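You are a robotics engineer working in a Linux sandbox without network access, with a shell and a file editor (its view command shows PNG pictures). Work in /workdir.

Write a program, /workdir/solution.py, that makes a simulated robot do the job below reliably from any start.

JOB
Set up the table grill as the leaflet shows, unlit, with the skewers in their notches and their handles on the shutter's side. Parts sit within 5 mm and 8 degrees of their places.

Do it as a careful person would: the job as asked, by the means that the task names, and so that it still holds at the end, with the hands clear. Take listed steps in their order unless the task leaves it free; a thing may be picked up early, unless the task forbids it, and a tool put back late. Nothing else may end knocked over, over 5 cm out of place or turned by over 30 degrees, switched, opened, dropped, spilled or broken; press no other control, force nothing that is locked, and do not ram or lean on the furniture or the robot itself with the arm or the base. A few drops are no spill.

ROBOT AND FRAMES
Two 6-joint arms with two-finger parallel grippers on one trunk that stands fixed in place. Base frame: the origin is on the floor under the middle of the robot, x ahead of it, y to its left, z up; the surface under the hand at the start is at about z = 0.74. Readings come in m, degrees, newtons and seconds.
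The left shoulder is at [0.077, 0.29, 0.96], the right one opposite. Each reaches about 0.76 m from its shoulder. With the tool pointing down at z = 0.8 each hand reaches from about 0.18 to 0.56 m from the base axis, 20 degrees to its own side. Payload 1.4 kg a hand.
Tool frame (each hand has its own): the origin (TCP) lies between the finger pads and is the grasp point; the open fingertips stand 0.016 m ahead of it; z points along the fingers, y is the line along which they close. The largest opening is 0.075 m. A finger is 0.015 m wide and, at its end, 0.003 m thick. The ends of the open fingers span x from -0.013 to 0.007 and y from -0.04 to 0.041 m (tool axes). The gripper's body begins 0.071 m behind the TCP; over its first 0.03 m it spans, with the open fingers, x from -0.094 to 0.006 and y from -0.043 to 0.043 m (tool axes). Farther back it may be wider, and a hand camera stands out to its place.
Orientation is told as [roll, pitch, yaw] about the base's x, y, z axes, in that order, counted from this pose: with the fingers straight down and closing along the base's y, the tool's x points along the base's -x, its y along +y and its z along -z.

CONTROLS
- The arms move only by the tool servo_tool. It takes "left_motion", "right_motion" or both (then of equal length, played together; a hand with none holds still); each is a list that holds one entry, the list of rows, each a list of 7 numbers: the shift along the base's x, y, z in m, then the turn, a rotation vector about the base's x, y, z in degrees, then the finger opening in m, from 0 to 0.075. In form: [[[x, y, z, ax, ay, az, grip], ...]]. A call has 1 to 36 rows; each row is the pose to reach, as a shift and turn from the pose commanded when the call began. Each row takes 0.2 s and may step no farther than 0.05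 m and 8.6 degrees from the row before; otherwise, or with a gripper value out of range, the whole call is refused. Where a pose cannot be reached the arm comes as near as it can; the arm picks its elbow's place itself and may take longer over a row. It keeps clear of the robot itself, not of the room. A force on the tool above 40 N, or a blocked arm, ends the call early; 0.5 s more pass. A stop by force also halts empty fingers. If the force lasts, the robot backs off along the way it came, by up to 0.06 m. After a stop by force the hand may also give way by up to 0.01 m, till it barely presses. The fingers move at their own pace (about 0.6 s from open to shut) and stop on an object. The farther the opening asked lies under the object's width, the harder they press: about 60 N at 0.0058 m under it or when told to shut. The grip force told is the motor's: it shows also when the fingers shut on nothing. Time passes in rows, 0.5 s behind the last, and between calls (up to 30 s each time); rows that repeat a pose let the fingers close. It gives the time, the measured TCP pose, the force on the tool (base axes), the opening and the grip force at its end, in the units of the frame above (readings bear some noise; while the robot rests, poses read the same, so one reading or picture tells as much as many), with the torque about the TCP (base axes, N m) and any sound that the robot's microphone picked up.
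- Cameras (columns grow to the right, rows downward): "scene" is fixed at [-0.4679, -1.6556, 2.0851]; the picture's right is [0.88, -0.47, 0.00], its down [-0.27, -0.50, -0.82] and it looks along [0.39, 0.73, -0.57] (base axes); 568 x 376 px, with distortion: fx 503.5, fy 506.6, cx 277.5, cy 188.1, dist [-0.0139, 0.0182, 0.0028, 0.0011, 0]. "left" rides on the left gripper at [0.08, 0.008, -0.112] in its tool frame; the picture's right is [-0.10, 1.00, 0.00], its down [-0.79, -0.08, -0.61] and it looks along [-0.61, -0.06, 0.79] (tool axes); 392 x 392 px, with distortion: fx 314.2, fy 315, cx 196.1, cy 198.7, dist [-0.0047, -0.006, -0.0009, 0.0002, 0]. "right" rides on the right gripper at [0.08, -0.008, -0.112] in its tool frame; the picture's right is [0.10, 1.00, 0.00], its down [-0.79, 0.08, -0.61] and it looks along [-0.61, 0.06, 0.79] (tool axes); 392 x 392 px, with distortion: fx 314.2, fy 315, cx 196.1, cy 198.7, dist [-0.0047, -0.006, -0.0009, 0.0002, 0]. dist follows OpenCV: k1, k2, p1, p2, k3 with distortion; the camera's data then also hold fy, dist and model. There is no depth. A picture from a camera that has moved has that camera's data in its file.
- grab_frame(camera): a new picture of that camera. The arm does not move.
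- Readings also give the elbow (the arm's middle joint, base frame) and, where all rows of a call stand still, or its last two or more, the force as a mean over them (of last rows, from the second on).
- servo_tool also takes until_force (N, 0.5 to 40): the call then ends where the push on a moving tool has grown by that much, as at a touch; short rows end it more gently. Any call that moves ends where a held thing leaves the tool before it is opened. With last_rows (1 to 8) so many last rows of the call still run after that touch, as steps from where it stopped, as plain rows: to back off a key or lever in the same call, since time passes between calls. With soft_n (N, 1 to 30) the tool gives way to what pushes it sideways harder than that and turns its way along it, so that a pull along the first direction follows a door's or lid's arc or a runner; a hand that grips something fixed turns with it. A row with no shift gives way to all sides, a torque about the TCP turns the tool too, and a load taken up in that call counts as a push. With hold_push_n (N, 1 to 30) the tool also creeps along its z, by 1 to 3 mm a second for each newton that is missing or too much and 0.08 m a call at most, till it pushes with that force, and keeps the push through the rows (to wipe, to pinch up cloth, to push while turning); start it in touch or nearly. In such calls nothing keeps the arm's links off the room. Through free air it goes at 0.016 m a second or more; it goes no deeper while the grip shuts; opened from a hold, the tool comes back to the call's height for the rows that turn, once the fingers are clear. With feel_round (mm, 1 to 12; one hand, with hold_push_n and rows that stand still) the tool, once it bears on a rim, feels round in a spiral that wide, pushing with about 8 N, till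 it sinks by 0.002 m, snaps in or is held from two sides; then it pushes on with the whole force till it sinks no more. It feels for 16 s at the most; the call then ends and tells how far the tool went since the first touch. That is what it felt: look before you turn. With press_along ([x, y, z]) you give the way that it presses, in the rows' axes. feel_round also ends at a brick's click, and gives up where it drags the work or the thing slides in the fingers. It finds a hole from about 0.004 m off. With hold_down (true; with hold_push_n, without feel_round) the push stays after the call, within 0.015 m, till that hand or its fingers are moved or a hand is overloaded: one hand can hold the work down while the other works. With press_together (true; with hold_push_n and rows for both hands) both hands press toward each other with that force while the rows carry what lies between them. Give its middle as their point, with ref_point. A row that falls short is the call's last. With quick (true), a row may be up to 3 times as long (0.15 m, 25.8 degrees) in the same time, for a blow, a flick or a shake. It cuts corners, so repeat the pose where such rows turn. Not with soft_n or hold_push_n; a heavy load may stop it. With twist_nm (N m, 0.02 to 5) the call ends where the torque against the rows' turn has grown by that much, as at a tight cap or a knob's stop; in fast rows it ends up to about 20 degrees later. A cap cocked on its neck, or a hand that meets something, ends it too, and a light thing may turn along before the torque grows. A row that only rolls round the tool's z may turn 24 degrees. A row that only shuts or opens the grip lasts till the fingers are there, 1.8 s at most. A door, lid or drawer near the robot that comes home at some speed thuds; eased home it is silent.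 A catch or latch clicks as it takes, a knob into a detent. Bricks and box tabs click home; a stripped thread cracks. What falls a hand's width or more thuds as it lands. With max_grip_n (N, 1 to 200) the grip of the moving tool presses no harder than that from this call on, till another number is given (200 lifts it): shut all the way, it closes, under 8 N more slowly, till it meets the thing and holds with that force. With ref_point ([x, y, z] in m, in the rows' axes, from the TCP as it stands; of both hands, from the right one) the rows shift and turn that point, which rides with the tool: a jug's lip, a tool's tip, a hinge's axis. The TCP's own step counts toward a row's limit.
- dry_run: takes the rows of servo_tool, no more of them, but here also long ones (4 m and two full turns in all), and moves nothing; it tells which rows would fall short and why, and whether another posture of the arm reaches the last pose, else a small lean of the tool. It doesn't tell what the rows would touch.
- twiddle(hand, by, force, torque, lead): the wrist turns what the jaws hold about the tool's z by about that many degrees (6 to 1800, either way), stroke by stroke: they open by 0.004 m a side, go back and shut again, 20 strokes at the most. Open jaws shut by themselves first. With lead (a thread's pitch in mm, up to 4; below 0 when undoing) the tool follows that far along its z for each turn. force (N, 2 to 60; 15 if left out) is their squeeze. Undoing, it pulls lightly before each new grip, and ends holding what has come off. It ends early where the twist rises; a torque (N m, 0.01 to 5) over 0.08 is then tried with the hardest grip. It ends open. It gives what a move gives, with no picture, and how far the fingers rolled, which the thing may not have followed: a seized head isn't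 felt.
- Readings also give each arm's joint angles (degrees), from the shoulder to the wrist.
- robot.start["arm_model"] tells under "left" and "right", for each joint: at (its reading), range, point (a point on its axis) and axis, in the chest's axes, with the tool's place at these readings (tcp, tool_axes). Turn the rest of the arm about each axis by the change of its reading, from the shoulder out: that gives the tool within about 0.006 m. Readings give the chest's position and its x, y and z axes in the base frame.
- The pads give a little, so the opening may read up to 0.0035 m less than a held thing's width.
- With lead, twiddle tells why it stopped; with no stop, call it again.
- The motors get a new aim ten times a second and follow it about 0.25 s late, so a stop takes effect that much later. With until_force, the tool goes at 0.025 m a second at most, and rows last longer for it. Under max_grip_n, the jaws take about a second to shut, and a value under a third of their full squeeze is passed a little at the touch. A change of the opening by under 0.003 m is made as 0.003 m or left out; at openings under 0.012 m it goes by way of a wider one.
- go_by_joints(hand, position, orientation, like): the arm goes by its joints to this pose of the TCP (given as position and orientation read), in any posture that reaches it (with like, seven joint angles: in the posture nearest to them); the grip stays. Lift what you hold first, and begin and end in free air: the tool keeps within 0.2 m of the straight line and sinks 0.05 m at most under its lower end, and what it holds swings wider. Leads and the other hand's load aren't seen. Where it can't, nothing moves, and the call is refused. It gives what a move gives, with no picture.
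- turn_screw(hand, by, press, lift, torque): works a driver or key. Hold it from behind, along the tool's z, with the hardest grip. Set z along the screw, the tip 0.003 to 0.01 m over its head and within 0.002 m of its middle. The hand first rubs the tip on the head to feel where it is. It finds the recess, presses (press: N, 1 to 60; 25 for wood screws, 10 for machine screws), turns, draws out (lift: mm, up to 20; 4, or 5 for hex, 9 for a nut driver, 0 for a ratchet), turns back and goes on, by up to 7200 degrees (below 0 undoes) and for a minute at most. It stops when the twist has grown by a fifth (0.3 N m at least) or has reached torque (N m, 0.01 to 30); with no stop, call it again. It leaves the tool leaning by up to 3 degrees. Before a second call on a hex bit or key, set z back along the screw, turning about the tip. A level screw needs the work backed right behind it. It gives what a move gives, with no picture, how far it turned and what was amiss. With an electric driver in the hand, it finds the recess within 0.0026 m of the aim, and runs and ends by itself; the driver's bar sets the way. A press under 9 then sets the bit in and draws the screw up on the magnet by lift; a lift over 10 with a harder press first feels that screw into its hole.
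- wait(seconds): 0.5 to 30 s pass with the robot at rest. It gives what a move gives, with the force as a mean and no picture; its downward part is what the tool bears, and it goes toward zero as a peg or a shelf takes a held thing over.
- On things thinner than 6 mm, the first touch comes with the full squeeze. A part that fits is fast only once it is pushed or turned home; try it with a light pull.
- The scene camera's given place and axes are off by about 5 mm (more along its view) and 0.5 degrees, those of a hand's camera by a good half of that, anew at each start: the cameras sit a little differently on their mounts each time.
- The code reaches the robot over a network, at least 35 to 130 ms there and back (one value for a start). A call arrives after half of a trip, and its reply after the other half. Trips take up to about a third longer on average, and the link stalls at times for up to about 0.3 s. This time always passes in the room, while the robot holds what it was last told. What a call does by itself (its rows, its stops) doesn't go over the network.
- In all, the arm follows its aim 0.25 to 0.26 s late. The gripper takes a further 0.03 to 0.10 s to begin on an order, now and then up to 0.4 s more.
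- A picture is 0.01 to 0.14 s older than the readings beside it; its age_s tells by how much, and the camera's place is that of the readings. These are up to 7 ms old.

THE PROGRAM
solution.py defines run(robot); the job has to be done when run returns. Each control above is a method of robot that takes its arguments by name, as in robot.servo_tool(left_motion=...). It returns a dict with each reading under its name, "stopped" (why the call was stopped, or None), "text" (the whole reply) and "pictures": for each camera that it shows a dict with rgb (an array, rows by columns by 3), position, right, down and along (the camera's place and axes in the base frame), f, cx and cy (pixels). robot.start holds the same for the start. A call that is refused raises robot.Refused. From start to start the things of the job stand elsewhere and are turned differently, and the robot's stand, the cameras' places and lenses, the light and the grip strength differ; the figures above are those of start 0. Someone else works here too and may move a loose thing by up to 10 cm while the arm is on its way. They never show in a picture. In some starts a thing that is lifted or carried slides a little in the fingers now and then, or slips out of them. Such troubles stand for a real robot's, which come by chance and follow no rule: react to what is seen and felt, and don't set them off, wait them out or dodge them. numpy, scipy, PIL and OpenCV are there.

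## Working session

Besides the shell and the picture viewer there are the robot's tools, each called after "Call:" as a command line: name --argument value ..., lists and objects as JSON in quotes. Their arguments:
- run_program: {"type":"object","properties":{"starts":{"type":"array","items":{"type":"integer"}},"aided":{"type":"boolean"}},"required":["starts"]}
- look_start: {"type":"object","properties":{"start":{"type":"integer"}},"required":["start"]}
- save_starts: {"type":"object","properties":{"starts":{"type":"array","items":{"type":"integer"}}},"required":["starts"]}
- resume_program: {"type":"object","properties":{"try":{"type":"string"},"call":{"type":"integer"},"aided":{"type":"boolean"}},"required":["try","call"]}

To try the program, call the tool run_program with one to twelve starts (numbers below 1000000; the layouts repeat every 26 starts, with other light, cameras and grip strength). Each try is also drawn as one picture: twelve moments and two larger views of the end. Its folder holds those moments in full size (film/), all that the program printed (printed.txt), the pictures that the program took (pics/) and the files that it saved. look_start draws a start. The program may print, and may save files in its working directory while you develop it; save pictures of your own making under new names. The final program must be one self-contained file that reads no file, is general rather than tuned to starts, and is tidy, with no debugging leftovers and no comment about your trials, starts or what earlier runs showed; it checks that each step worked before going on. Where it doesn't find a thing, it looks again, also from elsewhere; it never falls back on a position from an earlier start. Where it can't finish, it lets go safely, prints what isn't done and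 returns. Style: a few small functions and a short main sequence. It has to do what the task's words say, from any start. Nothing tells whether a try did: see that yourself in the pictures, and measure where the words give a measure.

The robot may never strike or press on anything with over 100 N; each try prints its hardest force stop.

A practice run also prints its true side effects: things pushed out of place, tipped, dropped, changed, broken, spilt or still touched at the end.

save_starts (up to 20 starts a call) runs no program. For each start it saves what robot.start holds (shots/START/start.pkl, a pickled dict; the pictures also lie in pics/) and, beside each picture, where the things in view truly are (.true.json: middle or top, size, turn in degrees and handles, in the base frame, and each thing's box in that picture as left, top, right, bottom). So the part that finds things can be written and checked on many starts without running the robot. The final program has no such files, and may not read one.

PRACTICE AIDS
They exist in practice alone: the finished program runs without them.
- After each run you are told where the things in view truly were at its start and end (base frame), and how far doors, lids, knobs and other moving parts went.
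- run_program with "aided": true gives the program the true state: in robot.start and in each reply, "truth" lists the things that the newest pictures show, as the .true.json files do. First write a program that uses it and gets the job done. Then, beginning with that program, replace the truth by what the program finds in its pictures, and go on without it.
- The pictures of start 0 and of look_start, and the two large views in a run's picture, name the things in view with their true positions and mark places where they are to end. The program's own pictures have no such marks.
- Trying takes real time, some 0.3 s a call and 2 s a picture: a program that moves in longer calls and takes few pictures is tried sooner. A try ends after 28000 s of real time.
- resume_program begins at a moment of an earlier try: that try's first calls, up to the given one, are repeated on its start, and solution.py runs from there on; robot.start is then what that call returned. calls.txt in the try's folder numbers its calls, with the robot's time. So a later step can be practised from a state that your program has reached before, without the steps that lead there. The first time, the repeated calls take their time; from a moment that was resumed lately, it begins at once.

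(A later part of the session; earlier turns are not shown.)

```bash
cd /workdir; cat src/c_arm.py src/d_plan.py
```

```text
# ---------------------------------------------------------------- what is known, and how well

class Belief:
    """One Kalman filter over all small unknowns: the errors of the arms and cameras and of the things' places."""

    def __init__(self):
        self.values, self.spread = np.zeros(0), np.zeros((0, 0))

    def add(self, doubt):
        slots = slice(len(self.values), len(self.values) + len(doubt))
        self.values, self.spread = np.r_[self.values, 0 * doubt], block_diag(self.spread, np.diag(doubt ** 2))
        return slots

    def fade(self, slots, doubt, keep=0.0):
        """Forgets some unknowns, wholly or in part."""
        self.values[slots] *= keep
        self.spread[slots] *= keep
        self.spread[:, slots] *= keep
        self.spread[slots, slots] += (1 - keep ** 2) * np.diag(doubt ** 2)

    def widen(self, slots, doubt):
        """Allows that some unknowns have changed."""
        self.spread[slots, slots] += np.diag(doubt ** 2)

    def expect(self, predict, noise):
        """A predicted pose, how its twist depends on the unknowns, and its covariance."""
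        pose = predict(self.values)
        slopes = untwist(inv(pose) @ predict(self.values + 1e-6 * np.eye(len(self.values)))).T / 1e-6
        return pose, slopes, slopes @ self.spread @ slopes.T + np.diag(noise ** 2)

    def learn(self, predict, noise, seen, left):
        """Takes in that a picture moved the predicted pose to seen and cut its covariance down to left."""
        before = self.values
        _, slopes, spread = self.expect(predict, noise)
        gain = self.spread @ slopes.T @ inv(spread)
        for _ in range(3):
            surprise = untwist(inv(predict(self.values)) @ seen) + slopes @ (self.values - before)
            self.values = before + gain @ surprise
        self.spread = self.spread - gain @ (spread - left) @ gain.T
        self.spread = (self.spread + self.spread.T) / 2


BELIEF = Belief()


class Frame:
    """A pose known roughly: a base pose, on a carrier if there is one, times a small unknown twist."""

    def __init__(self, base, doubt, carrier=None):
        self.slots, self.base, self.carrier = BELIEF.add(doubt), base, carrier

    def put(self, base, doubt, carrier=None):
        self.base, self.carrier = base, carrier
        BELIEF.fade(self.slots, doubt)

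    def loosen(self, doubt):
        """Keeps the pose but allows that it has changed."""
        self.put(self.base @ twist(BELIEF.values[self.slots]), doubt, self.carrier)

    def pose_for(self, values):
        own = self.base @ twist(values[..., self.slots])
        return own if self.carrier is None else self.carrier.pose_for(values) @ own

    @property
    def pose(self):
        return self.pose_for(BELIEF.values)


class Thing(Frame):
    def __init__(self, kind, base, doubt, carrier=None):
        super().__init__(base, doubt, carrier)
        self.kind, self.shape, self.corrections, self.origin = kind, SHAPES[kind], 0, base

    @property
    def middle(self):
        return apply(self.pose, self.shape.middle[None])[0]


# ---------------------------------------------------------------- driving an arm

DRIFT = six(0.8, 0.2)  # the part of the tool's error that changes from place to place
LEAST_BEND = 20 * DEG  # a straighter elbow makes the force reading run wild


class Arm:
    """One arm with its camera. Joint angles are those read; poses are the true ones as far as known."""

    def __init__(self, robot, side):
        self.robot, self.side, self.sign = robot, side, 1 if side == 'left' else -1
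        self.foot = Frame(shift(0.06, 0.3 * self.sign, 0.96), six(5, 0.7))
        self.offsets, self.sag = BELIEF.add(np.array([1, 1.5, 1.5, 3, 3, 3]) * DEG), BELIEF.add(np.ones(3) * DEG)
        self.drift = BELIEF.add(DRIFT)
        self.joints, self.aim, self.grip, self.held = np.zeros(6), None, OPEN, None
        self.note(robot.start)
        self.lens = robot.start['pictures'][side]
        self.camera = Frame(inv(self.reading) @ camera_pose(self.lens), six(3, 0.4), self)

    def note(self, reply):
        self.reading = shift(*reply[self.side + '_position']) @ DOWN
        tilt = Rotation.from_euler('xyz', reply[self.side + '_orientation'], degrees=True)
        self.reading[:3, :3] = tilt.as_matrix() @ self.reading[:3, :3]
        joints = solve_joints(inv(self.foot.base) @ self.reading)
        BELIEF.fade(self.drift, DRIFT, 0.97 * np.exp(-norm(joints - self.joints) / 1.5))
        self.joints, self.width = joints, reply[self.side + '_gripper_width']
        self.force = np.array(reply[self.side + '_force'])

    def joint_errors(self, values, joints):
        lever = np.sin(np.cumsum(joints[..., 1:4], -1)) * (0.5, 0.5, 0.3)
        lever = np.cumsum(lever[..., ::-1], -1)[..., ::-1] - (0.7, 0.4, 0)
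        return values[..., self.offsets] + (values[..., self.sag] * lever) @ np.eye(6)[1:4]

    def pose_for(self, values, joints=None):
        joints = self.joints if joints is None else joints
        tool = chain(joints + self.joint_errors(values, joints))[-1]
        return self.foot.pose_for(values) @ tool @ twist(values[..., self.drift])

    @property
    def pose(self):
        return self.pose_for(BELIEF.values)

    def joints_for(self, tools):
        tools = inv(self.foot.pose) @ tools @ inv(twist(BELIEF.values[self.drift]))
        true = solve_joints(tools, LEAST_BEND + BELIEF.values[self.offsets][2])
        return true - self.joint_errors(BELIEF.values, true - self.joint_errors(BELIEF.values, true))

    def slack(self, tools):
        """How far the joints stay within their limits at these poses; below zero the arm cannot get there."""
        joints = self.joints_for(tools)
        return np.minimum(joints - LIMITS[0], LIMITS[1] - joints).min(-1)

    def play(self, path, pace=1.0, touch=False):
        """Follows a path of joint angles; pace 1 is the fastest.

        Counting from the reading makes up for the arm's lag. After a touch it counts from the aim, lest force builds up.
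        """
        path, self.aim = np.vstack([self.joints if self.aim is None else self.aim, path]), None
        path = np.vstack([path[:1], *(np.linspace(a, b, int(norm(b - a) / 0.02) + 2)[1:] for a, b in zip(path, path[1:]))])
        poses = self.foot.base @ chain(path)[-1]
        steps = untwist(inv(poses[:-1]) @ poses[1:])
        effort = np.c_[norm(steps[:, :3], axis=1) / 0.04, norm(steps[:, 3:], axis=1) / (7 * DEG), abs(np.diff(path, axis=0)) / (9 * DEG)]
        effort = np.r_[0, np.cumsum(effort.max(1))] / pace
        marks = np.linspace(0, effort[-1], int(effort[-1]) + 2)
        marks = np.r_[marks, marks[-1], marks[-1]]  # the last rows let the arm come to rest
        rows = self.foot.base @ chain(np.stack([np.interp(marks, effort, angles) for angles in path.T], 1))[-1]
        for first in range(0, len(rows) - 1, 36):
            self.send(rows[first], rows[first + 1:first + 37])
        self.aim = path[-1] if touch else None

    def send(self, start, poses, **options):
        turns = Rotation.from_matrix(poses[:, :3, :3] @ start[:3, :3].T).as_rotvec(degrees=True)
        rows = np.c_[poses[:, :3, 3] - start[:3, 3], turns, np.full(len(poses), self.grip)]
        try:
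            reply = self.robot.servo_tool(**{self.side + '_motion': [rows.tolist()]}, **options)
        except self.robot.Refused as refusal:
            raise Trouble(refusal)
        self.note(reply)
        if reply['stopped']:
            raise Trouble(reply['stopped'])

    def move(self, *tools, pace=0.4, touch=False):
        """Straight moves from pose to pose; it tells by how far the tool fell short of the last."""
        self.play(self.joints_for(np.vstack([between(*leg) for leg in zip((self.pose, *tools), tools)])), pace, touch)
        return norm((self.pose - tools[-1])[:3, 3])

    def set_grip(self, width, **options):
        self.grip = float(np.clip(width, 0, OPEN))
        self.send(np.eye(4), np.eye(4)[None], **options)

    def look(self):
        picture = self.robot.grab_frame(camera=self.side)['pictures'][self.side]
        self.joints = solve_joints(inv(self.foot.base) @ camera_pose(picture) @ inv(self.camera.base))
        return Shot(self, picture, unobstructed(picture, inv(self.pose) @ self.camera.pose, self.width))

    def find_fingertips(self, picture):
        """Tells where the camera truly sits from where it sees the fingers."""
        tips = Thing('hand', np.eye(4), six(0.1, 0.05), self)
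        tips.shape = Shape(lumps=[piece / MM for piece in finger_pieces(self.width)[:2]], step=1)
        Shot(self, picture, np.ones(picture['rgb'].shape[:2], bool)).locate(tips)


class Shot(View):
    """A view together with the arm's posture when it was taken."""

    def __init__(self, arm, picture, free):
        super().__init__(picture, free)
        self.arm, self.joints = arm, arm.joints

    def eye_for(self, values):
        camera = self.arm.camera
        return self.arm.pose_for(values, self.joints) @ camera.base @ twist(values[..., camera.slots])

    @property
    def eye(self):
        return self.eye_for(BELIEF.values)

    def sight(self, thing, others=(), pose=None):
        """What the others leave in view of a thing's outline, at its own pose or at another."""
        back = inv(self.eye)
        blockers = [(other.shape, back @ other.pose) for other in others if other is not thing]
        return Sight(self, thing.shape, back @ (thing.pose if pose is None else pose), blockers)

    def locate(self, thing, others=(), least=0.5, leeways=(), start=None):
        """The share of a thing's outline that can be laid on edges; if that is enough, the belief learns from it."""
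        def predict(values):
            return inv(self.eye_for(values)) @ thing.pose_for(values)
        noise, sights = six(0.3, 0.1), [self.sight(thing, others)]
        pose, _, spread = BELIEF.expect(predict, noise)
        if start is None:
            move, left, share, leeway = fit_with_leeway(sights, spread, leeways if len(sights[0].points) > 20 else ())
        else:
            (move, left, share), leeway = fine_fit(sights, spread, untwist(inv(thing.pose) @ start)), np.zeros(6)
        if share >= least:
            BELIEF.widen(thing.slots, leeway)
            BELIEF.learn(predict, noise, pose @ twist(move), left)
        return share


# ---------------------------------------------------------------- finding a way

def hand_room(tools, widths, obstacles):
    """The clearance of the gripper at these poses and openings."""
    points, spreading, radii = hand_balls()
    return clearance(apply(tools, points + spreading * np.reshape(widths, (-1, 1, 1))), radii, obstacles)


def arm_room(arm, joints, obstacles):
    """The clearance of the gripper and of what it holds at these joint angles."""
    tools = arm.pose_for(BELIEF.values, joints)
    room = hand_room(tools, max(arm.width, arm.grip), obstacles)
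    if arm.held:
        load = tools @ inv(arm.pose) @ arm.held.pose
        room = np.minimum(room, clearance(apply(load, arm.held.shape.skin), 0.0, obstacles))
    return room


def route(arm, goal, obstacles):
    """Joint angles that lead to the goal, well clear of everything but near both ends."""
    ends = np.array([arm.joints, goal])
    tools, end_room = arm.pose_for(BELIEF.values, ends), arm_room(arm, ends, obstacles)
    exits = arm.joints_for(np.vstack([shift(z=up) @ tools @ shift(z=-back) for up in (0, 0.03, 0.07, 0.12)
                                      for back in (0, 0.03, 0.07)][1:]))
    for caution in (1, 0.7, 0.5, 0.3):
        def free(joints):
            away = norm(arm.pose_for(BELIEF.values, joints)[:, None, :3, 3] - tools[:, :3, 3], axis=-1)
            need = np.minimum((end_room - 0.3 * end_room.clip(0) - MM + 0.25 * caution * away).min(1), 0.025 * caution)
            return arm_room(arm, joints, obstacles) >= need
        nodes = ends[0] + RNG.uniform(-0.4, 1.4, (500, 1)).clip(0, 1) * (ends[1] - ends[0])
        nodes += RNG.uniform(0.03, 0.5, (500, 1)) * (RNG.normal(size=(500, 6)) * (0.6, 0.8, 1, 1, 1, 1) - np.eye(6)[1])
        nodes = np.vstack([exits, nodes]).clip(*LIMITS)
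        way = shortest_way(np.vstack([ends, nodes[free(nodes)]]), free)
        if way is not None:
            return way
    raise Trouble('no free way for the %s arm' % arm.side)


def shortest_way(nodes, free):
    """The shortest chain of free straight moves from the first node to the second, if there is one."""
    costs = norm((nodes[:, None] - nodes) * (1, 1, 0.8, 0.5, 0.5, 0.3), axis=-1) + 0.1
    checked = set()
    for _ in range(300):
        before, way = dijkstra(costs, indices=1, return_predecessors=True)[1], [0]
        while before[way[-1]] >= 0:
            way.append(before[way[-1]])
        if way[-1] != 1:
            return None
        for a, b in set(zip(way, way[1:])) - checked:
            if not free(np.linspace(nodes[a], nodes[b], int(costs[a, b] / 0.025) + 2)[1:-1]).all():
                costs[a, b] = costs[b, a] = 0
                break
            checked.add((a, b))
        else:
            return nodes[way[1:]]


def viewpoints(targets, near, far):
    """Many chance poses of the tool from which its camera looks at one of the targets, past the fingers."""
    targets = targets[RNG.integers(len(targets), size=4000)]
    yaw, tilt, lean = RNG.uniform((-110, -20, -25), (110, 40, 25), (len(targets), 3)).T * DEG
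    spot = (0.08, 0, -0.112) + RNG.uniform(near, far, (len(targets), 1)) * (-np.sin(21 * DEG), 0, np.cos(21 * DEG))
    return shift(*targets.T) @ turn(Z, yaw) @ turn(Y, -tilt) @ turn(X, lean) @ DOWN @ shift(*-spot.T)


def in_sight(arm, tools, points, screens):
    """How large each point's surroundings would show from each pose of the tool; nought if behind a screen."""
    mount = inv(arm.pose) @ arm.camera.pose
    eyes, free = tools @ mount, unobstructed(arm.lens, mount, max(arm.width, arm.grip))
    local = apply(inv(eyes), points)
    seen = lookup(free, project(arm.lens, local)) & (local[..., Z] > 0)
    load = [(arm.held.shape.cores, tools @ inv(arm.pose) @ arm.held.pose)] if arm.held else []
    for boxes, pose in screens + load:
        back, (rows, columns) = np.broadcast_to(inv(pose), tools.shape), np.nonzero(seen)
        seen[rows, columns] = ~hidden(apply(back, points)[rows, columns], (back @ eyes)[rows, :3, 3], boxes)
    return seen * 0.3 * (eyes[:, None, Z, 3] - points[:, Z]) / np.sum(local ** 2, -1)


def precision(arm, tools, thing, screens):
    """How well a shot from each pose of the tool would pin down a thing's pose, from nought to one."""
    points, ways, _ = thing.shape.outline((inv(thing.pose) @ shift(*thing.middle + (0, 0, 1)))[:3, 3])
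    some = RNG.permutation(len(points))[:150]
    points, ways = apply(thing.pose, points[some]), ways[some] @ thing.pose[:3, :3].T
    sizes = in_sight(arm, tools, points, screens + [(thing.shape.cores, thing.pose)]).clip(0, 1.4)
    rays = points - (tools @ inv(arm.pose) @ arm.camera.pose)[:, None, :3, 3]
    normals = np.cross(rays, ways) * (sizes / norm(rays, axis=-1))[..., None]
    slopes = np.concatenate([normals, np.cross(points - thing.middle, normals) / 0.05], -1)
    spread = inv(0.4 * np.swapaxes(slopes, 1, 2) @ slopes + 0.04 * np.eye(6))
    return (1 + np.trace(spread, axis1=1, axis2=2)) ** -0.5 * sizes.any(1)
```

```bash
cd /workdir; cat src/e_find.py src/f_bench.py
```

```text
# ---------------------------------------------------------------- finding things

CELL = 3 * MM
WORK_PLACE = (-0.48, 0.42, -0.268, 0.32)  # x from, x to, y from, y to, seen from where the grill is first found
SKEWERS = ('chicken', 'leek')
# What each kind looks like from above: its height, and patches (colour, weight, x from, x to, y from, y to).


def patch(colour, length, width):
    """A rectangle of one colour with none of that colour round it."""
    x, y = length / 2, width / 2
    sides = (-x, x, y + 4, y + 12), (-x, x, -y - 12, -y - 4), (x + 4, x + 12, -y, y), (-x - 12, -x - 4, -y, y)
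    return [(colour, 1, -x, x, -y, y)] + [(colour, weight, *side) for weight, side in zip((-.3, -.3, -.2, -.2), sides)]


HANDLE = [(AMBER, 0.2, -98, -72, -4, 4), (AMBER, -0.1, -98, -72, 9, 17), (AMBER, -0.1, -98, -72, -17, -9)]
PATTERNS = {
    'leaflet': (4, [(PALE, 1, -210, 210, 3, 15), (PALE, -0.8, -210, 210, -15, -3), (PALE, -0.2, 216, 250, 3, 15),
                    (PALE, -0.2, -250, -216, 3, 15)]),
    'platter': (5, patch(PALE, 188, 258)),
    'pan': (6, patch(PALE, 196, 72) + [(DARK, 0.15, -15, 15, -8, 8)]),
    'grate': (4, patch(DARK, 108, 95)),
    'rail': (23, patch(PALE, 258, 8)),
    'charcoal': (12, patch(DARK, 82, 24)),
    'chicken': (13, patch(RED, 72, 26) + HANDLE),
    'leek': (13, patch(GREEN, 70, 28) + HANDLE),
    'holder': (14, patch(AMBER, 70, 32) + [(RED, 0.8, -35, 35, -16, 16)]),
}


def from_above(shots, frame, extent, height, screens, images):
    """The shots' images blended on a level plane in the frame, and where any of them shows it."""
    x, y = np.meshgrid(np.arange(*extent[:2], CELL), np.arange(*extent[2:], CELL), indexing='ij')
    points = apply(frame, np.stack([x, y, np.full(x.shape, height)], -1))
    total, weights = 0, 0
    for shot in shots:
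        eye = shot.eye
        local = apply(inv(eye), points)
        pixels, distance = project(shot.picture, local), norm(local, axis=-1)
        seen = lookup(shot.free, pixels) & (local[..., Z] > 0)
        for boxes, pose in screens:
            seen[seen] = ~hidden(apply(inv(pose), points[seen]), (inv(pose) @ eye)[:3, 3], boxes)
        weight = seen * ((eye[Z, 3] - points[..., Z]) / distance) ** 8 / distance ** 2
        total, weights = total + weight * lookup(images(shot), pixels), weights + weight
    return np.float32(total / (weights + 1e-9)), weights > 0


def matches(maps, patches, frame, extent, angles, count):
    """The best places of a pattern in the maps, each as a score and a pose."""
    reach = int(np.hypot(*np.abs([p[2:] for p in patches]).reshape(-1, 2, 2).max((0, 2))) * MM / CELL) + 1
    u, v = np.mgrid[-reach:reach + 1, -reach:reach + 1] * CELL / MM
    scores = np.zeros((len(angles),) + maps.shape[1:], np.float32)
    for score, angle in zip(scores, angles):
        x, y, kernels = u * np.cos(angle) + v * np.sin(angle), v * np.cos(angle) - u * np.sin(angle), {}
        for colour, weight, x0, x1, y0, y1 in patches:
            inside = (np.minimum(np.minimum(x - x0, x1 - x), np.minimum(y - y0, y1 - y)) * MM / CELL + 0.5).clip(0, 1)
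            kernels[colour] = kernels.get(colour, 0) + weight * inside / inside.sum()
        for colour, kernel in kernels.items():
            score += cv2.filter2D(maps[colour], -1, np.float32(kernel), borderType=cv2.BORDER_CONSTANT)
    best, which = scores.max(0), scores.argmax(0)
    peaks = np.argwhere(best == maximum_filter(best, 7))
    return [(best[i, j], frame @ shift(extent[0] + i * CELL, extent[2] + j * CELL) @ turn(Z, angles[which[i, j]]))
            for i, j in peaks[np.argsort(-best[tuple(peaks.T)])[:count]]]


def grill_guesses(shot):
    """Places where bright strips look like the grill's rim."""
    frame, extent = shift(z=TABLE), (0.1, 0.8, -0.45, 0.75)
    light, seen = from_above([shot], frame, extent, 0.1, [], lambda shot: np.log(shot.tones.sum(-1) + 3))
    fine, coarse = (cv2.GaussianBlur(light, (0, 0), s) / (cv2.GaussianBlur(np.float32(seen), (0, 0), s) + 1e-6) for s in (1.3, 5))
    ridges = ((fine - coarse) / 0.06).clip(-1, 1) * seen
    rim = [(0, 0.35, -130, 130, 50, 66), (0, 0.35, -130, 130, -66, -50), (0, 0.15, 114, 130, -38, 38),
           (0, 0.15, -130, -114, -38, 38)]
    return matches(ridges[None], rim, frame, extent, np.arange(-180, 0, 4) * DEG, 4)


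def detect(shots, site, wanted, screens):
    """The likeliest poses of the wanted things (a list of kinds) on the table, each with its kind and score."""
    found = []
    for kind in filter(wanted.count, PATTERNS):
        height, patches = PATTERNS[kind]
        maps, seen = from_above(shots, site, WORK_PLACE, height * MM, screens, lambda shot: shot.colours)
        angles = np.zeros(1) if kind == 'leaflet' else np.arange(0, 360 if kind in SKEWERS else 180, 3) * DEG
        if kind == 'leaflet':
            maps[..., :int((0.14 - WORK_PLACE[2]) / CELL)] = 0  # it stands behind the grill
        for score, pose in matches(maps, patches, site, WORK_PLACE, angles, 30):
            points = apply(pose, SHAPES[kind].skin * (0.8, 0.5, 1))
            taken = [(k, p) for k, p, _ in found if k != 'platter' or kind not in SKEWERS]
            if score > 0.3 and [k for k, *_ in found].count(kind) < wanted.count(kind) and not any(
                    covers(*other, points) > 0.15 for other in taken):
                found.append((kind, pose, score))
    return found


def covers(kind, pose, points):
    """The share of the points that lie over a thing; a leaflet's picture reaches far behind it."""
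    bounds = SHAPES[kind].bounds[:2] + (((-0.05, 0.05), (0, 0.4)) if kind == 'leaflet' else 0)
    local = apply(inv(pose), points)[:, :2]
    return np.mean(((local > bounds[:, 0]) & (local < bounds[:, 1])).all(1))


# ---------------------------------------------------------------- the robot at its work place

PARKED = np.array([0, -25, 95, 84, 0, 0]) * DEG
KIT = ['leaflet', 'platter', 'holder', 'pan'] + 2 * ['grate', 'rail', 'leek'] + 3 * ['chicken'] + 4 * ['charcoal']
LYING = six((5, 5, 0.3), (0.3, 0.3, 5))  # the doubt about a thing on the table whose place is known roughly
# How closely each kind comes to rest at its place.
RESTING = {
    'shutter': six((0.9, 0.8, 0.3), (1.5, 0.3, 0.8)),
    'pan': six((1.5, 1.5, 0.3), (0.3, 0.3, 0.7)),
    'grate': six((1.5, 1, 0.3), (0.3, 0.3, 1)),
    'charcoal': six((3, 3, 0.4), (4, 0.7, 3)),
    'rail': six((2, 0.5, 0.3), (2, 0.2, 0.3)),
    'chicken': six((2, 1, 0.5), (5, 0.4, 0.7)),
}
RESTING['leek'] = RESTING['chicken']


class Bench:
    """Both arms and all the things that they have found."""

    def __init__(self, robot):
        self.arms = [Arm(robot, side) for side in ('left', 'right')]
        self.grill, self.site, self.things, self.failed_grips = None, None, [], []
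        for arm in self.arms:
            arm.find_fingertips(arm.lens)

    def obstacles(self, arm, without=None):
        fixed = [(SHAPES['trunk'], np.eye(4)), (SHAPES['shoulders'], np.eye(4))]
        fixed += [(SHAPES['hand'], other.pose_for(BELIEF.values, PARKED)) for other in self.arms if other is not arm]
        if not self.grill:
            return fixed + [(SHAPES['unknown'], np.eye(4))]
        site = self.grill.pose if self.site is None else self.site
        fixed += [(SHAPES['grill'], self.grill.pose), (SHAPES['beyond'], site)] + [(SHAPES['unsurveyed'], site)] * (not self.things)
        return fixed + [(thing.shape, thing.pose) for thing in self.things if thing not in (without, arm.held)]

    def screens(self):
        """What hides the table from the cameras."""
        return [(SHAPES['trunk'].boxes, shift(0.012)), (self.grill.shape.bounds[None], self.grill.pose)]

    def nearest_arm(self, thing):
        return min(self.arms, key=lambda arm: norm(thing.middle - arm.foot.base[:3, 3]))

    def go(self, arm, joints):
        """Takes an arm to these joint angles, once the other one is out of the way."""
        for other in self.arms:
            if other is not arm and norm(other.joints - PARKED) > 0.1:
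                other.play(route(other, PARKED, self.obstacles(other)))
        arm.play(route(arm, joints, self.obstacles(arm)), 0.7 if arm.held else 1.0)

    def best_look(self, arm, tools, worth):
        """A shot from that one of the tool's poses which is worth most; None if none is worth anything."""
        joints = arm.joints_for(tools[arm.slack(tools) > 3 * DEG][:350])
        joints = joints[arm_room(arm, joints, self.obstacles(arm)) > 0.022]
        if len(joints):
            ranks = worth(arm.pose_for(BELIEF.values, joints)) * np.exp(-0.06 * norm(joints - arm.joints, axis=1))
            if ranks.max() > 0:
                self.go(arm, joints[ranks.argmax()])
                return arm.look()

    def look_at(self, arm, thing, distances=(0.15, 0.33), near=None, unlike=()):
        """A telling shot of a thing: from close to the tool's pose near, if given, and from other sides than unlike."""
        if near is None:
            tools = viewpoints(thing.middle + RNG.normal(size=(50, 3)) * (0.02, 0.02, 0), *distances)
        else:
            moves = RNG.uniform((-1, -1, 0, -1, -1, -1), 1, (350, 6)) * six((90, 90, 100), 20) * RNG.uniform(size=(350, 1))
            tools = shift(*near[:3, 3]) @ twist(moves) @ shift(*-near[:3, 3]) @ near
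        screens = [(SHAPES['trunk'].boxes, np.eye(4))] + [(other.shape.cores, other.pose) for other in [self.grill]
                                                          if other is not thing]

        def worth(tools):
            away = 0 if near is None else norm(untwist(inv(near) @ tools) / six(200, 60), axis=1)
            eyes = (tools @ inv(arm.pose) @ arm.camera.pose)[:, :3, 3]
            apart = np.prod([np.minimum(norm(eyes - shot.eye[:3, 3], axis=1), 0.13) for shot in unlike], 0)
            return precision(arm, tools, thing, screens) * np.exp(-away) * apart
        shot = self.best_look(arm, tools, worth)
        if not shot:
            raise Trouble('no way to look at the %s' % thing.kind)
        return shot

    def sight(self, shot, thing, pose=None):
        return shot.sight(thing, [self.grill] + self.things, pose)

    def locate(self, shot, thing, least=0.5, leeways=()):
        return shot.locate(thing, [self.grill] + self.things, least, leeways) >= least

    def check_grill(self, shot):
        """Refines the grill's place and the arm's calibration; tells whether the shot agrees with them."""
        count = len(self.sight(shot, self.grill).points)
        return count < 60 or self.locate(shot, self.grill, 0.6, [LYING] * (count > 200)) or count < 200

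    def find_grill(self):
        """Makes sure of the grill's place; searches for it if it is not there."""
        arm = max(self.arms, key=lambda arm: norm(arm.joints - PARKED))
        if self.grill and any(self.locate(self.look_at(arm, self.grill, (0.25, 0.45)), self.grill, 0.68, [LYING]) for _ in range(2)):
            return
        known, self.grill = self.grill, None
        grill = known or Thing('grill', np.eye(4), LYING)
        for attempt in range(12):
            arm = self.arms[attempt % 3 == 1]
            spot = np.array([(0.5, 0.1, 0.82), (0.5, -0.05, 0.82), (0.42, 0.35, 0.82)][attempt % 3])
            area = spot + RNG.normal(size=(60, 3)) * (0.06, 0.1, 0)
            shot = self.best_look(arm, viewpoints(spot + RNG.normal(size=(50, 3)) * 0.03, 0.27, 0.42), lambda tools: np.sqrt(
                in_sight(arm, tools, area, [])).mean(1) * (abs(tools[:, Y, 3]) < 0.34))
            if shot and self.recognise_grill(shot, grill):
                self.site = grill.pose if self.site is None else self.site
                return
        self.grill = known
        raise Trouble('the grill was not found')

    def recognise_grill(self, shot, grill):
        """Whether the shot shows the grill and closer looks bear it out."""
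        spread = np.diag(six((20, 20, 12), (3, 3, 5)) ** 2)
        guesses = [(*fit([shot.sight(grill, pose=pose)], spread), pose) for _, pose in grill_guesses(shot)]
        move, _, share, pose = max(guesses, key=lambda guess: guess[2])
        pose, before = pose @ twist(move), (grill.base, BELIEF.values.copy(), BELIEF.spread.copy())
        grill.put(shift(*pose[:2, 3], TABLE) @ turn(Z, np.arctan2(pose[Y, X], pose[X, X])), six((50, 50, 0.1), (0.1, 0.1, 20)))
        if share >= 0.7 and len(shot.sight(grill).points) > 600 and shot.locate(grill, least=0.7, start=pose) >= 0.7:
            self.grill = grill
            if all(self.locate(self.look_at(shot.arm, grill, (0.22, 0.4)), grill, 0.68) for _ in range(2)):
                return True
        self.grill, (grill.base, BELIEF.values, BELIEF.spread) = None, before
        return False

    def survey(self, wanted):
        """Looks over the whole work place until the wanted kinds of things are found there."""
        x, y = combinations(np.arange(-0.46, 0.41, 0.025), np.arange(-0.26, 0.29, 0.025))
        spots, shots = apply(self.site, np.c_[x, y, np.full(len(x), 0.01)])[(y < 0.21) | (x < -0.25)], []
        spots = spots[box_distance(apply(inv(self.grill.pose), spots), self.grill.shape.bounds[None])[:, 0] > 0.015]
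        for enough in (0.55, 0.75, 0.9):
            seen = np.zeros(len(spots))
            for arm in sorted(self.arms, key=lambda arm: -norm(arm.joints - PARKED)):
                self.sweep(arm, spots, seen, enough, shots)
            found = detect(shots, self.site, wanted, self.screens())
            if len(found) == len(wanted):
                break
        return found, shots

    def sweep(self, arm, spots, seen, enough, shots):
        """Takes shots until the arm's side of the spots has been seen well enough."""
        mine = norm(spots - arm.foot.base[:3, 3], axis=1) < norm(spots - arm.foot.base[:3, 3] * (1, -1, 1), axis=1) + 0.04

        def gain(tools):
            return (in_sight(arm, tools, spots[mine], self.screens()).clip(0, enough) - seen[mine]).clip(0).sum(1) - 1.5
        if not any(shot.arm is arm for shot in shots) and mine.sum() > 20:
            shots.append(self.look_at(arm, self.grill, (0.22, 0.45)))
            self.check_grill(shots[-1])
        for _ in range(10):
            open_spots = spots[mine & (seen < enough)]
            shot = len(open_spots) and self.best_look(arm, viewpoints(open_spots, 0.24, 0.44), gain)
            if not shot:
                return
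            self.check_grill(shot)
            np.maximum(seen, in_sight(arm, arm.pose[None], spots, self.screens())[0], out=seen)
            shots.append(shot)

    def find_things(self):
        """Finds all that lies on the table, afresh."""
        kept = [thing for thing in self.things if thing.carrier is self.grill or thing.kind == 'leaflet']
        wanted = list((Counter(KIT) - Counter(thing.kind for thing in kept)).elements())
        found, shots = self.survey(wanted)
        self.things = kept
        for kind, pose, _ in found:
            if kind in SKEWERS and any(covers(*other[:2], pose[None, :3, 3]) for other in found if other[0] == 'platter'):
                pose = shift(z=4 * MM) @ pose
            self.things.append(Thing(kind, pose @ turn(X, -30 * DEG * (kind == 'leaflet')), LYING))
        for thing in self.things:
            if thing not in kept and thing.kind != 'leaflet':
                self.locate(max(shots, key=lambda shot: len(shot.sight(thing, [self.grill]).points) / norm(
                    shot.eye[:3, 3] - thing.middle) ** 0.5), thing, 0.55)
        if not any(thing.kind == 'shutter' for thing in kept):
            self.things += [Thing('shutter', shift(z=4 * MM), RESTING['shutter'], thing) for thing in self.things
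                            if thing.kind == 'holder']
```

```bash
cd /workdir; cat src/g_grip.py src/h_hand.py
```

```text
# ---------------------------------------------------------------- choosing a grip

PAD = np.array([0.5, 0, 11]) * MM  # the spot on the fingers that is set on the part
# For each kind its grips: places along the part, height, roll and turn of the jaws, width between them, and a cost.
# The dearest are those for a part that has fallen over or is far away, and for a rail that serves as a rake.
GRIPS = {
    'shutter': [((0,), 41, 0, 0, 6, 0), ((0,), 36, 0, 90, 56, 4)],
    'pan': [((0,), 15, 0, 0, 5.4, 0), ((0,), 15, 0, 90, 36, 0.5)],
    'grate': [((0,), 16, 0, 0, 7.2, 0), ((0,), 16, 0, 90, 31, 0.5)],
    'charcoal': [((0,), 11, 0, 0, 25, 0), ((-24, 24), 11, 0, 0, 24, 0.6), ((-34, 34), 11, 0, 0, 22, 4)],
    'rail': [((0,), 16, 0, 0, 9, 0.3), ((-22, 22), 18, 0, 0, 9, 0), ((-66, 66), 12, 0, 0, 9, 6), ((-110, 110), 12, 0, 0, 9, 9)],
    'chicken': [((0,), 11.5, 0, 0, 28, 0), ((-23, 25), 11.5, 0, 0, 28, 0.7), ((0,), 10.5, -90, 0, 22, 3),
                ((-92, -78), 10.5, 0, 0, 9, 6)],
}
GRIPS['leek'] = GRIPS['chicken']
ROUND = ('charcoal', *SKEWERS)  # leaning jaws right other parts as they shut; these stay as they lie
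NEVER = 50  # the cost of what is not to be tried
BACK = 0.06  # how far before the grip the hand stops to look


Grips = namedtuple('Grips', 'spots holds widths costs awkward')


@lru_cache(maxsize=None)
def grips(kind):
    """Each grip's spot on the part, the tool's pose at that spot, the part's width there, and the grip's costs:
    at any rate, and for setting the part into the grill."""
    rows = [(x, z, roll, yaw + flip, lean, tilt, width, cost + (tilt / 40) ** 2 * (1 + (tilt < 0)) + (lean / 18) ** 2,
             (kind in SKEWERS) * (30 * (width < 25) + (max(abs(tilt) - 25, 0) / 10) ** 2 + (lean / 15) ** 2))
            for xs, z, roll, yaw, width, cost in GRIPS[kind] for x in xs for flip in (0, 180)
            for lean in (range(-40, 41, 10) if kind in ROUND else [0]) for tilt in range(-40, 56, 5)]
    x, z, roll, yaw, lean, tilt, *rest = (np.array(rows) * (MM, MM, DEG, DEG, DEG, DEG, MM, 1, 1)).T
    return Grips(shift(x, 0, z) @ turn(X, roll) @ turn(Z, yaw), turn(X, lean) @ turn(Y, -tilt) @ DOWN @ shift(*-PAD), *rest)


@lru_cache(maxsize=None)
def releases(kind, in_grill):
    """Poses in which a part may be let go, seen from its place, and their costs."""
    if kind == 'shutter':
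        lean, depth = np.array([(6, 14), (9, 12), (12, 9), (15, 7), (18, 5)]).T
        poses = shift(0, 4.7 * MM, (28.4 - depth) * MM) @ turn(X, lean * DEG) @ shift(y=-3 * MM)
        return poses, (lean / 12) ** 2
    if kind == 'rail' and in_grill:
        lean, depth = combinations(np.arange(-12, 25, 4), (7, 10))
        depth = np.minimum(depth, 70 / (abs(lean) + 1)) * MM
        poses = shift(z=13.4 * MM - depth / 2) @ turn(X, lean * DEG) @ shift(z=-depth / 2)
        return poses, (lean / 8) ** 2 + 0.7 * (depth < 8 * MM)
    most, ease = (32, 16) if kind in SKEWERS else (12, 9 if kind == 'charcoal' else 5)
    lean, drop = combinations(np.linspace(-most, most, 7 + 4 * (kind in SKEWERS)), np.array((1, 4, 8, 13, 20)) - 2 * (kind == 'charcoal'))
    shape = SHAPES[kind]
    poses = shift(y=-shape.middle[Z] * lean * DEG * (kind == 'charcoal')) @ shape.rolled(lean * DEG)  # it rolls back as it settles
    sunk = 0 if kind in SKEWERS and in_grill else -shape.lowest(poses)
    return shift(z=drop * MM + sunk) @ poses, (lean / ease) ** 2 + (drop / 6) ** 2


class Stop:
    """The ways to have the hand at one end of a carry; in the table of their costs, rows are grips and columns variants.

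    For rows and columns, ways gives the tool's poses, where it comes from, its openings and further costs.
    Reach and clearance are checked only for the ways that come into question.
    """

    def __init__(self, arm, part, pose, costs, ways, obstacles, wanted):
        self.arm, self.part, self.pose, self.ways, self.obstacles, self.wanted = arm, part, pose, ways, obstacles, wanted
        self.costs, self.checked, self.least = np.float32(costs), np.zeros(costs.shape, bool), costs.min(1)

    def best(self, grip):
        """The tool's pose, where it comes from and its opening, in the grip's cheapest variant."""
        return [values[0] for values in self.ways([grip], [self.costs[grip].argmin()])[:3]]

    def check(self, totals):
        """Whether the best way has been checked, given each grip's cost for the whole carry; if not, more ways are."""
        if self.checked[totals.argmin(), self.costs[totals.argmin()].argmin()]:
            return True
        ranks = np.where(self.checked, np.inf, self.costs + np.float32(totals - self.least)[:, None]).ravel()
        count = min(48 + self.checked.sum() // 3, 1500, np.sum(~self.checked))
        batch = np.unravel_index(np.argpartition(ranks, count - 1)[:count], self.costs.shape)
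        tools, approaches, openings, costs = self.ways(*batch)
        slack, room = self.arm.slack(tools) / DEG, np.full(count, self.wanted)
        for share in np.linspace(0, 1, 8) ** 2:
            good = np.flatnonzero((slack > 0) & (room > self.wanted - 5 * MM))
            poses = shift(*share * approaches[good].T) @ tools[good]
            room[good] = np.minimum(room[good], hand_room(poses, openings[good], self.obstacles) - (self.arm.slack(poses) < 0))
        lack = (self.wanted - room) / (5 * MM)
        self.costs[batch] += np.where((slack > 0) & (lack < 1), costs + (1 - slack / 8).clip(0) ** 2 + 4 * lack ** 2, NEVER)
        self.checked[batch], self.least = True, self.costs.min(1)
        return False


def pick_stop(bench, arm, part, pose):
    """Ways to take a part that lies at the pose, with jaws that may come askew or leaning."""
    spots, holds, widths, costs, _ = grips(part.kind)
    leans, skews = ([0], range(-50, 51, 10)) if part.kind in ROUND else (range(-24, 25, 8), range(-20, 21, 10))
    lean, skew, spare = combinations(leans, skews, (8, 16))
    slants, failed = turn(Z, skew * DEG) @ turn(X, lean * DEG), inv(np.reshape(bench.failed_grips, (-1, 1, 4, 4)))
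    floor = part.shape.lowest(pose) + min(4 * MM, abs(pose[Z, :3]) @ part.shape.size / 5)  # how low the tips may go

    def ways(rows, columns):
        tools = pose @ spots[rows] @ slants[columns] @ holds[rows]
        openings = (widths[rows] / np.cos(skew * DEG)[columns] + (spare + 0.4 * abs(skew))[columns] * MM).clip(0, OPEN)
        downward = np.stack(np.broadcast_arrays(5.5 * MM, openings / 2 + 2.5 * MM, TIP), -1) * abs(tools[:, Z, :3])
        rise = (floor - tools[:, Z, 3] + downward.sum(-1)).clip(0, np.minimum(widths[rows] / 5, 5 * MM + widths[rows] / 50))
        tools = shift(z=rise) @ tools
        alike = sum(np.exp(-norm(untwist(back @ tools) / six(25, 20), axis=-1) ** 2) for back in failed)
        return tools, -BACK * tools[:, :3, Z], openings, (rise / (4 * MM)) ** 2 + 2 * alike
    costs = costs[:, None] + (lean / 12) ** 2 + (skew / 12) ** 2 + 0.3 * (spare < 16)
    return Stop(arm, part, pose, costs, ways, bench.obstacles(arm, part) + [(Shape(part.shape.cores / MM), pose)], 5.5 * MM)


def load_stop(bench, arm, part, place, poses, approaches, spares, costs):
    """Ways to bring a part to one of the poses: as it is held, or else in each of its grips."""
    if part is arm.held:
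        holds, widths, extra = (inv(part.pose) @ arm.pose)[None], np.array([arm.width + 1.5 * MM]), np.zeros(1)
    else:
        spots, holds, widths, _, extra = grips(part.kind)
        holds, extra = spots @ holds, extra * (place[Z, 3] > TABLE + 0.01)

    def ways(rows, columns):
        return poses[columns] @ holds[rows], approaches[columns], widths[rows] + spares[columns], 0
    return Stop(arm, part, place, extra[:, None] + costs, ways, bench.obstacles(arm, part), 4 * MM)


def place_stop(bench, arm, part, place):
    """Ways to let a part go at a place."""
    poses, costs = releases(part.kind, place[Z, 3] > TABLE + 0.01)
    if part.kind not in SKEWERS:
        poses, costs = np.vstack([poses, poses @ turn(Z, np.pi)]), np.r_[costs, costs]
    poses, spares = place @ np.vstack([poses, poses]), np.repeat((4, 10), len(poses)) * MM
    slant = {'shutter': 1, 'charcoal': 0.5}.get(part.kind, 0)
    rises = (slant * poses[:, :3, Z] + (0, 0, 1 - slant)) * np.maximum(TABLE + 0.115 - poses[:, Z, 3], 0.03)[:, None]
    return load_stop(bench, arm, part, place, poses, rises, spares, np.r_[costs + (2 if part.kind in SKEWERS else 0.4), costs])


def cheapest(plans, limit=NEVER):
    """The cheapest plan's cost, its first carry and the grip for that. A plan is a list of carries, a carry of stops."""
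    while True:
        totals = [[sum(stop.least for stop in carry) for carry in plan] for plan in plans]
        costs = [sum(map(np.min, total)) + 4 * (len(total) - 1) for total in totals]
        best = np.argmin(costs)
        if costs[best] >= NEVER == limit:
            raise Trouble('no way to handle the %s' % plans[0][0][0].part.kind)
        if costs[best] >= limit:
            return np.inf, None, None
        if all([stop.check(total) for carry, total in zip(plans[best], totals[best]) for stop in carry]):
            return costs[best], plans[best][0], totals[best][0].argmin()


# ---------------------------------------------------------------- taking and placing

# The leaflet's steps: each part's kind and its place, seen from the grill.
STEPS = ([('shutter', shift(0, -70.2 * MM, 16.6 * MM)), ('pan', shift(0, 0, 20.5 * MM))]
         + [('grate', shift(x * MM, 0, 46 * MM)) for x in (-57.5, 57.5)]
         + [('charcoal', shift(x * MM, y * MM, 51.3 * MM)) for y in (23.5, -23.5) for x in (-56, 56)]
         + [('rail', shift(0, y * MM, 86.6 * MM)) for y in (43, -43)]
         + [(kind, shift(x * MM, 0.7 * MM, 95.6 * MM) @ turn(Z, 90 * DEG)) for kind, x in zip(3 * SKEWERS, range(-88, 89, 44))])
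# How a part is fed into its guides, one corner first: the height of their mouth and how deep the corner dips; then,
# along x and y, the part's slant, how far it first keeps off the low side, and how far it is then pressed towards it.
GUIDES = {
    'shutter': (45, 4, (8, 0), (3, 0), (3.5, 0)),
    'pan': (46, 6, (3, 8), (4, 4), (6, 6)),
    'grate': (100, 6, (0, 7), (0, 4), (0, 5)),
    'rail': (100, 3.5, (0, 14), (0, 3.5), (0, 6.5)),
}
ASTRAY = six(4, 4), six(10, 10)  # how far a part may lie from where it was put
SQUEEZE = {'chicken': 10, 'leek': 10, 'charcoal': 30}  # newtons; the other parts bear the full grip


def free_spots(bench, part, count):
    """Places in easy reach where a part may be set down for a new grip: on the table or, the pan, across the grill."""
    x, y, yaw = RNG.uniform((*WORK_PLACE[::2], -np.pi), (*WORK_PLACE[1::2], np.pi), (4000, 3)).T
    spots = bench.site @ shift(x, y) @ turn(Z, yaw)
    reach = np.min([norm(spots[:, :2, 3] - arm.foot.base[:2, 3], axis=1) for arm in bench.arms], 0)
    spots = spots[(reach < 0.54) & (spots[:, X, 3] > 0.26)]
    room = elbow_room(part.shape, spots, bench.obstacles(bench.arms[0], part))
    room *= apply(inv(bench.site) @ spots, part.shape.foot)[..., Y].min(1) > WORK_PLACE[2] + 0.03
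    order = np.argsort(-room.clip(0, 0.022), kind='stable')
    rim = bench.grill.pose @ shift(np.array((-0.06, 0, 0.06)), 0, 0.1) @ turn(Z, 90 * DEG)
    return np.vstack([rim[:3 * (part.kind == 'pan')], spots[order[room[order] > 0.01]]])[:count]


def plan_carry(bench, parts, place):
    """The first carry of the best way to get one of the parts to the place, and the grip for it."""
    ends = {arm: place_stop(bench, arm, parts[0], place) for arm in bench.arms}
    picks = [pick_stop(bench, arm, part, part.pose) for part in parts for arm in bench.arms]
    plans = [[(pick, ends[pick.arm])] for pick in picks]
    if cheapest(plans, 7)[0] > 7 and parts[0].kind != 'shutter':
        _, (easiest,), _ = cheapest([[(pick,)] for pick in picks])
        for spot in free_spots(bench, easiest.part, 12):
            firsts = [(pick, place_stop(bench, pick.arm, pick.part, spot)) for pick in picks if pick.part is easiest.part]
            seconds = [(pick_stop(bench, arm, easiest.part, spot), ends[arm]) for arm in bench.arms]
            plans += itertools.product(firsts, seconds)
    return cheapest(plans)[1:]


def lifted(tool, pose):
    """The tool's pose once it has lifted a part at this pose clear of the table or of the grill."""
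    return shift(z=0.04 if pose[Z, 3] < TABLE + 0.01 else max(TABLE + 0.115 - pose[Z, 3], 0.04)) @ tool


def find_again(bench, shot, part, doubt):
    """Finds a part near where it was, unless the shot cannot show it. The shutter is told best by its holder."""
    was, thing = part.middle, part.carrier or part
    if len(bench.sight(shot, part).points) < 20:
        found = bench.check_grill(shot)
    elif thing is bench.grill:
        found = bench.check_grill(shot) and bench.locate(shot, part)
    else:
        BELIEF.widen(thing.slots, doubt)
        found = bench.locate(shot, thing, 0.6, [3 * LYING]) and (thing is part or bench.locate(shot, part))
    if not found or norm(part.middle - was) > 0.02:
        raise Trouble('the %s is not where it was' % part.kind)


def reach_for(bench, pick, grip):
    """Brings the open hand before a part and looks closely; tells whether there is still room for the grip."""
    arm, part, doubt = pick.arm, pick.part, LYING / 2
    tool, _, opening = pick.best(grip)
    way = inv(pick.pose) @ tool @ shift(z=-np.array([0, 0.01, 0.025, BACK]))
    planned = hand_room(part.pose @ way, opening, bench.obstacles(arm)).min()
    if in_sight(arm, part.pose @ way[-1:], part.middle[None], [(bench.grill.shape.cores, bench.grill.pose)]) < 1.1:
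        find_again(bench, bench.look_at(arm, part), part, doubt)
        doubt = LYING / 8
    arm.set_grip(opening)
    bench.go(arm, arm.joints_for(part.pose @ way[-1]))
    shot = arm.look()
    find_again(bench, shot, part, doubt)
    for other in bench.things:
        if other is not part and other.carrier is None and other.kind != 'leaflet' and hand_room(
                tool[None], opening, [(other.shape, other.pose)])[0] < 0.015 and len(bench.sight(shot, other).points) > 50:
            bench.locate(shot, other, 0.7, [LYING])
    room = hand_room(part.pose @ way, opening, bench.obstacles(arm)).min()
    return room > min(planned - 0.5 * MM, 3.5 * MM) and arm.slack(part.pose @ way).min() > -DEG


def take(bench, pick, grip):
    """Grips the part before the hand and lifts it."""
    arm, part, grasp = pick.arm, pick.part, inv(pick.pose) @ pick.best(grip)[0]
    spot, hold, width, *_ = (table[grip] for table in grips(part.kind))
    bench.failed_grips.append(part.pose @ grasp)
    for back in (0.025, 0.008):
        if arm.move(part.pose @ grasp @ shift(z=-back)) > 8 * MM:
            raise Trouble('something is in the way to the %s' % part.kind)
        if back > 0.01:
            find_again(bench, arm.look(), part, LYING / 8)
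    if arm.move(part.pose @ grasp) > 5 * MM:
        raise Trouble('the fingers did not get round the %s' % part.kind)
    pose, up = turn(Y, untwist(inv(arm.pose) @ part.pose @ grasp)[3 + Y]) @ inv(hold), lifted(arm.pose, part.pose)
    pose[:3, 3] = (inv(arm.pose) @ part.pose @ spot)[:3, 3] * (1, 0, 1)
    arm.set_grip(0, max_grip_n=SQUEEZE.get(part.kind, 200))
    if not 0.9 * width - 4 * MM < arm.width < width + 6 * MM:
        raise Trouble('the %s was not gripped well' % part.kind)
    arm.held, part.origin = part, part.pose
    part.put(pose @ inv(spot), six(0.3, 0.5) if part.kind in GUIDES else six(0.6, 1.5), arm)
    BELIEF.widen(part.slots, sliding(part, 1.5, 1.2))
    arm.move(up)
    bench.failed_grips.pop()


def pick_up(bench, plan):
    """Takes a part as planned, and plans again if a close look calls for it; returns the carry's stops and its grip."""
    for _ in range(4):
        (pick, end), grip = plan()
        if reach_for(bench, pick, grip):
            take(bench, pick, grip)
            return pick, end, grip
    raise Trouble('no room to grip the %s' % pick.part.kind)


def sliding(part, millimetres, degrees):
    """The doubt about a held part that may slide and swivel between the pads; a round one may also roll and slew.

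    Its distance from the camera gets little of it: the camera can hardly tell that.
    """
    across, depth = part.base[Y, :3] ** 2, (SIGHT_LINE @ part.base[:3, :3]) ** 2
    return six((1.1 - across - depth) * millimetres, np.maximum(across, 0.5 * (part.kind in ROUND)) * degrees)


def look_with_load(bench, shot):
    """Finds how the held part lies between the pads, and where the grill is."""
    part = shot.arm.held
    bench.locate(shot, part, 0.5, [sliding(part, 3.5, 4), sliding(part, 7, 12)])
    if not bench.check_grill(shot):
        raise Trouble('the grill is not where it was')


def entry(part, release, sides, share):
    """The poses that feed a part into its guides, low towards the sides and with a share of its full slant."""
    mouth, dip, slant, off, press = (np.array(measure) * MM for measure in GUIDES[part.kind])
    up = np.r_[np.where(slant, share * sides * np.tan(slant / MM * DEG), release[:2, Z]), 1]
    slanted = release @ twist(np.r_[0, 0, 0, np.cross((0, 0, 1), up @ release[:3, :3])])
    slanted = shift(-0.1 * release[X, 3], 0, mouth - dip - apply(slanted, part.shape.foot)[:, Z].min()) @ slanted
    level = shift(-0.1 * release[X, 3], 0, max(mouth - dip - 2 * MM - apply(release, part.shape.foot)[:, Z].max(), 0)) @ release
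    off, press = np.multiply((-off, press), min(share, 1) * sides)
    return np.array([shift(*off, dip + 5 * MM) @ slanted, shift(*off) @ slanted, shift(*press) @ slanted, shift(*press) @ level])


def way_in(bench, arm, release):
    """The poses of the held part, seen from the grill, from just over its place to within its guides, if it has any."""
    part = arm.held
    if part.kind not in GUIDES or norm(release[:2, 3]) > 0.08 or release[Z, 3] > (GUIDES[part.kind][0] + 20) * MM:
        return [shift(z=5 * MM) @ release]

    def cost(choice):
        tools = bench.grill.pose @ entry(part, release, *choice) @ inv(part.pose) @ arm.pose
        room, slack = hand_room(tools, arm.width, bench.obstacles(arm)).min(), arm.slack(tools).min()
        return max(4 - room / MM, 0) ** 2 + 2 * max(2 - slack / DEG, 0) ** 2 + 12 * abs(choice[1] - 1) + RNG.uniform()
    choices = itertools.product(np.array([(1, 1), (1, -1), (-1, 1), (-1, -1)]), (1, 0.6, 0.2, 1.4, 1.8))
    choice = min(choices, key=cost)
    log('  entry', choice)
    return entry(part, release, *choice)


def lower(bench, arm, release, rise):
    """Takes the held part down to a pose seen from the grill; tells whether it got there."""
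    def aim(pose):
        return bench.grill.pose @ pose @ inv(arm.held.pose) @ arm.pose

    def miss(pose):
        return apply(inv(bench.grill.pose) @ arm.held.pose, arm.held.shape.foot) - apply(pose, arm.held.shape.foot)
    (first, *inside), way = way_in(bench, arm, release), rise @ bench.grill.pose[:3, :3] / rise[Z]
    bench.go(arm, arm.joints_for(aim(shift(*way * max(release[Z, 3] + rise[Z] - first[Z, 3], 0.025)) @ first)))
    arm.move(aim(shift(*way * 0.018) @ first))
    look_with_load(bench, arm.look())
    for height in (7 * MM, 0):
        if arm.move(aim(shift(*way * height) @ first)) > 8 * MM:
            return False
    if inside:
        arm.move(*map(aim, inside), pace=0.08, touch=True)
        log('  inside', miss(inside[-1]).mean(0) * 1000, 'top %.1f' % (miss(inside[-1])[:, Z].max() * 1000))
        if miss(inside[-1])[:, Z].mean() > 6 * MM:
            return False
    for pose in shift(z=np.arange(0, (inside or [first])[-1][Z, 3] - release[Z, 3] + 1e-6, 0.018)[::-1]) @ release:
        arm.move(aim(pose), pace=0.25, touch=True)
        if miss(pose)[:, Z].mean() > 6 * MM:
            return False
    BELIEF.widen(arm.held.slots, sliding(arm.held, 0.3, 2 * (arm.held.kind in SKEWERS)))
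    look_with_load(bench, arm.look())
    log('  bottom', arm.held.kind, miss(release).mean(0) * 1000, 'top %.1f' % (miss(release)[:, Z].max() * 1000))
    for _ in range(3):
        off = miss(release).mean(0) * (1, arm.held.kind not in GUIDES, 0)
        if arm.held.kind in ('rail', *ROUND) and 1.2 * MM < norm(off) < 6 * MM > miss(release)[:, Z].max():
            arm.aim = None
            arm.move(shift(*bench.grill.pose[:3, :3] @ -off) @ arm.pose)
            log('  nudged', miss(release).mean(0) * 1000)
    return miss(release)[:, Z].max() < 6 * MM and norm(miss(release).mean(0)[:2]) < (5 if inside else 2.5) * MM


def put(bench, arm, places, limit=NEVER):
    """Brings the held part to the handiest of the places and lets it go."""
    part, places = arm.held, inv(bench.grill.pose) @ places

    def plan():
        cost, (stop,), _ = cheapest([[(place_stop(bench, arm, part, place),)] for place in bench.grill.pose @ places])
        if cost > limit:
            raise Trouble('the %s lies awkwardly in the hand' % part.kind)
        return inv(bench.grill.pose) @ stop.pose, *stop.best(0)
    for _ in range(4):
        place, tool, rise, opening = plan()
        on_table = place[Z, 3] < 5 * MM
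        look_with_load(bench, arm.look() if on_table else bench.look_at(arm, bench.grill, near=shift(*rise) @ tool))
        place, tool, rise, opening = plan()
        release = inv(bench.grill.pose) @ tool @ inv(arm.pose) @ part.pose
        log('  release', s6(inv(place) @ release), 'opening %.0f' % (opening * 1000))
        if lower(bench, arm, release, rise):
            return let_go(bench, arm, place @ turn(Z, np.pi * (release[X, :2] @ place[X, :2] < 0)), opening, rise)
        arm.move(shift(*rise * min((TABLE + 0.125 - part.pose[Z, 3]) / rise[Z], 1)) @ arm.pose)
    raise Trouble('the %s does not go into its place' % part.kind)


def let_go(bench, arm, place, opening, rise):
    part, arm.held = arm.held, None
    if place[Z, 3] > 5 * MM:
        part.put(place, RESTING[part.kind], bench.grill)
    else:
        part.put(bench.grill.pose @ place, LYING)
    arm.set_grip(opening)
    arm.move(shift(*rise) @ arm.pose)
    arm.set_grip(OPEN if hand_room(arm.pose[None], OPEN, bench.obstacles(arm))[0] > 5 * MM else opening)


def inspect(bench, arm, part):
    """Finds where a part has come to rest in the grill, from more sides if that does not seem to be its place."""
    place, shots, sights = part.base, [], []
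    for _ in range(4):
        shots.append(bench.look_at(arm, part, unlike=shots))
        if bench.check_grill(shots[-1]):
            sights.append(bench.sight(shots[-1], part, bench.grill.pose @ place))
            move, left, share, _ = fit_with_leeway(sights, np.diag(RESTING[part.kind] ** 2), ASTRAY)
            log('  inspect', part.kind, '%.2f' % share, s6(twist(move)))
            part.put(place @ twist(move), np.sqrt(np.diag(left)) + six(0.5, 0.3), bench.grill)
            if len(sights) > (part.kind in ROUND) and seated(part) and share > 0.85 - 0.1 * len(sights) or (
                    len(sights) >= 3 and share > 0.55):
                return
    bench.things.remove(part)
    raise Trouble('the %s is not where it was put' % part.kind)


def seated(part, places=STEPS):
    """Whether a part sits at one of the places that are meant for its kind."""
    if getattr(part.carrier, 'kind', None) != 'grill':
        return False
    poses = inv([place for kind, place in places if kind == part.kind]) @ inv(part.carrier.pose) @ part.pose
    along = poses[:, X, X] if part.kind in SKEWERS else abs(poses[:, X, X])
    askew, tilt = (4, 5) if part.kind in GUIDES else (6, 30)
    off = norm(apply(poses, part.shape.middle[None])[:, 0] - part.shape.middle, axis=1)
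    return np.any((off < min(3.8 + 0.4 * part.corrections, 5) * MM) & (along > np.cos(askew * DEG)) & (poses[:, Z, Z] > np.cos(tilt * DEG)))
```

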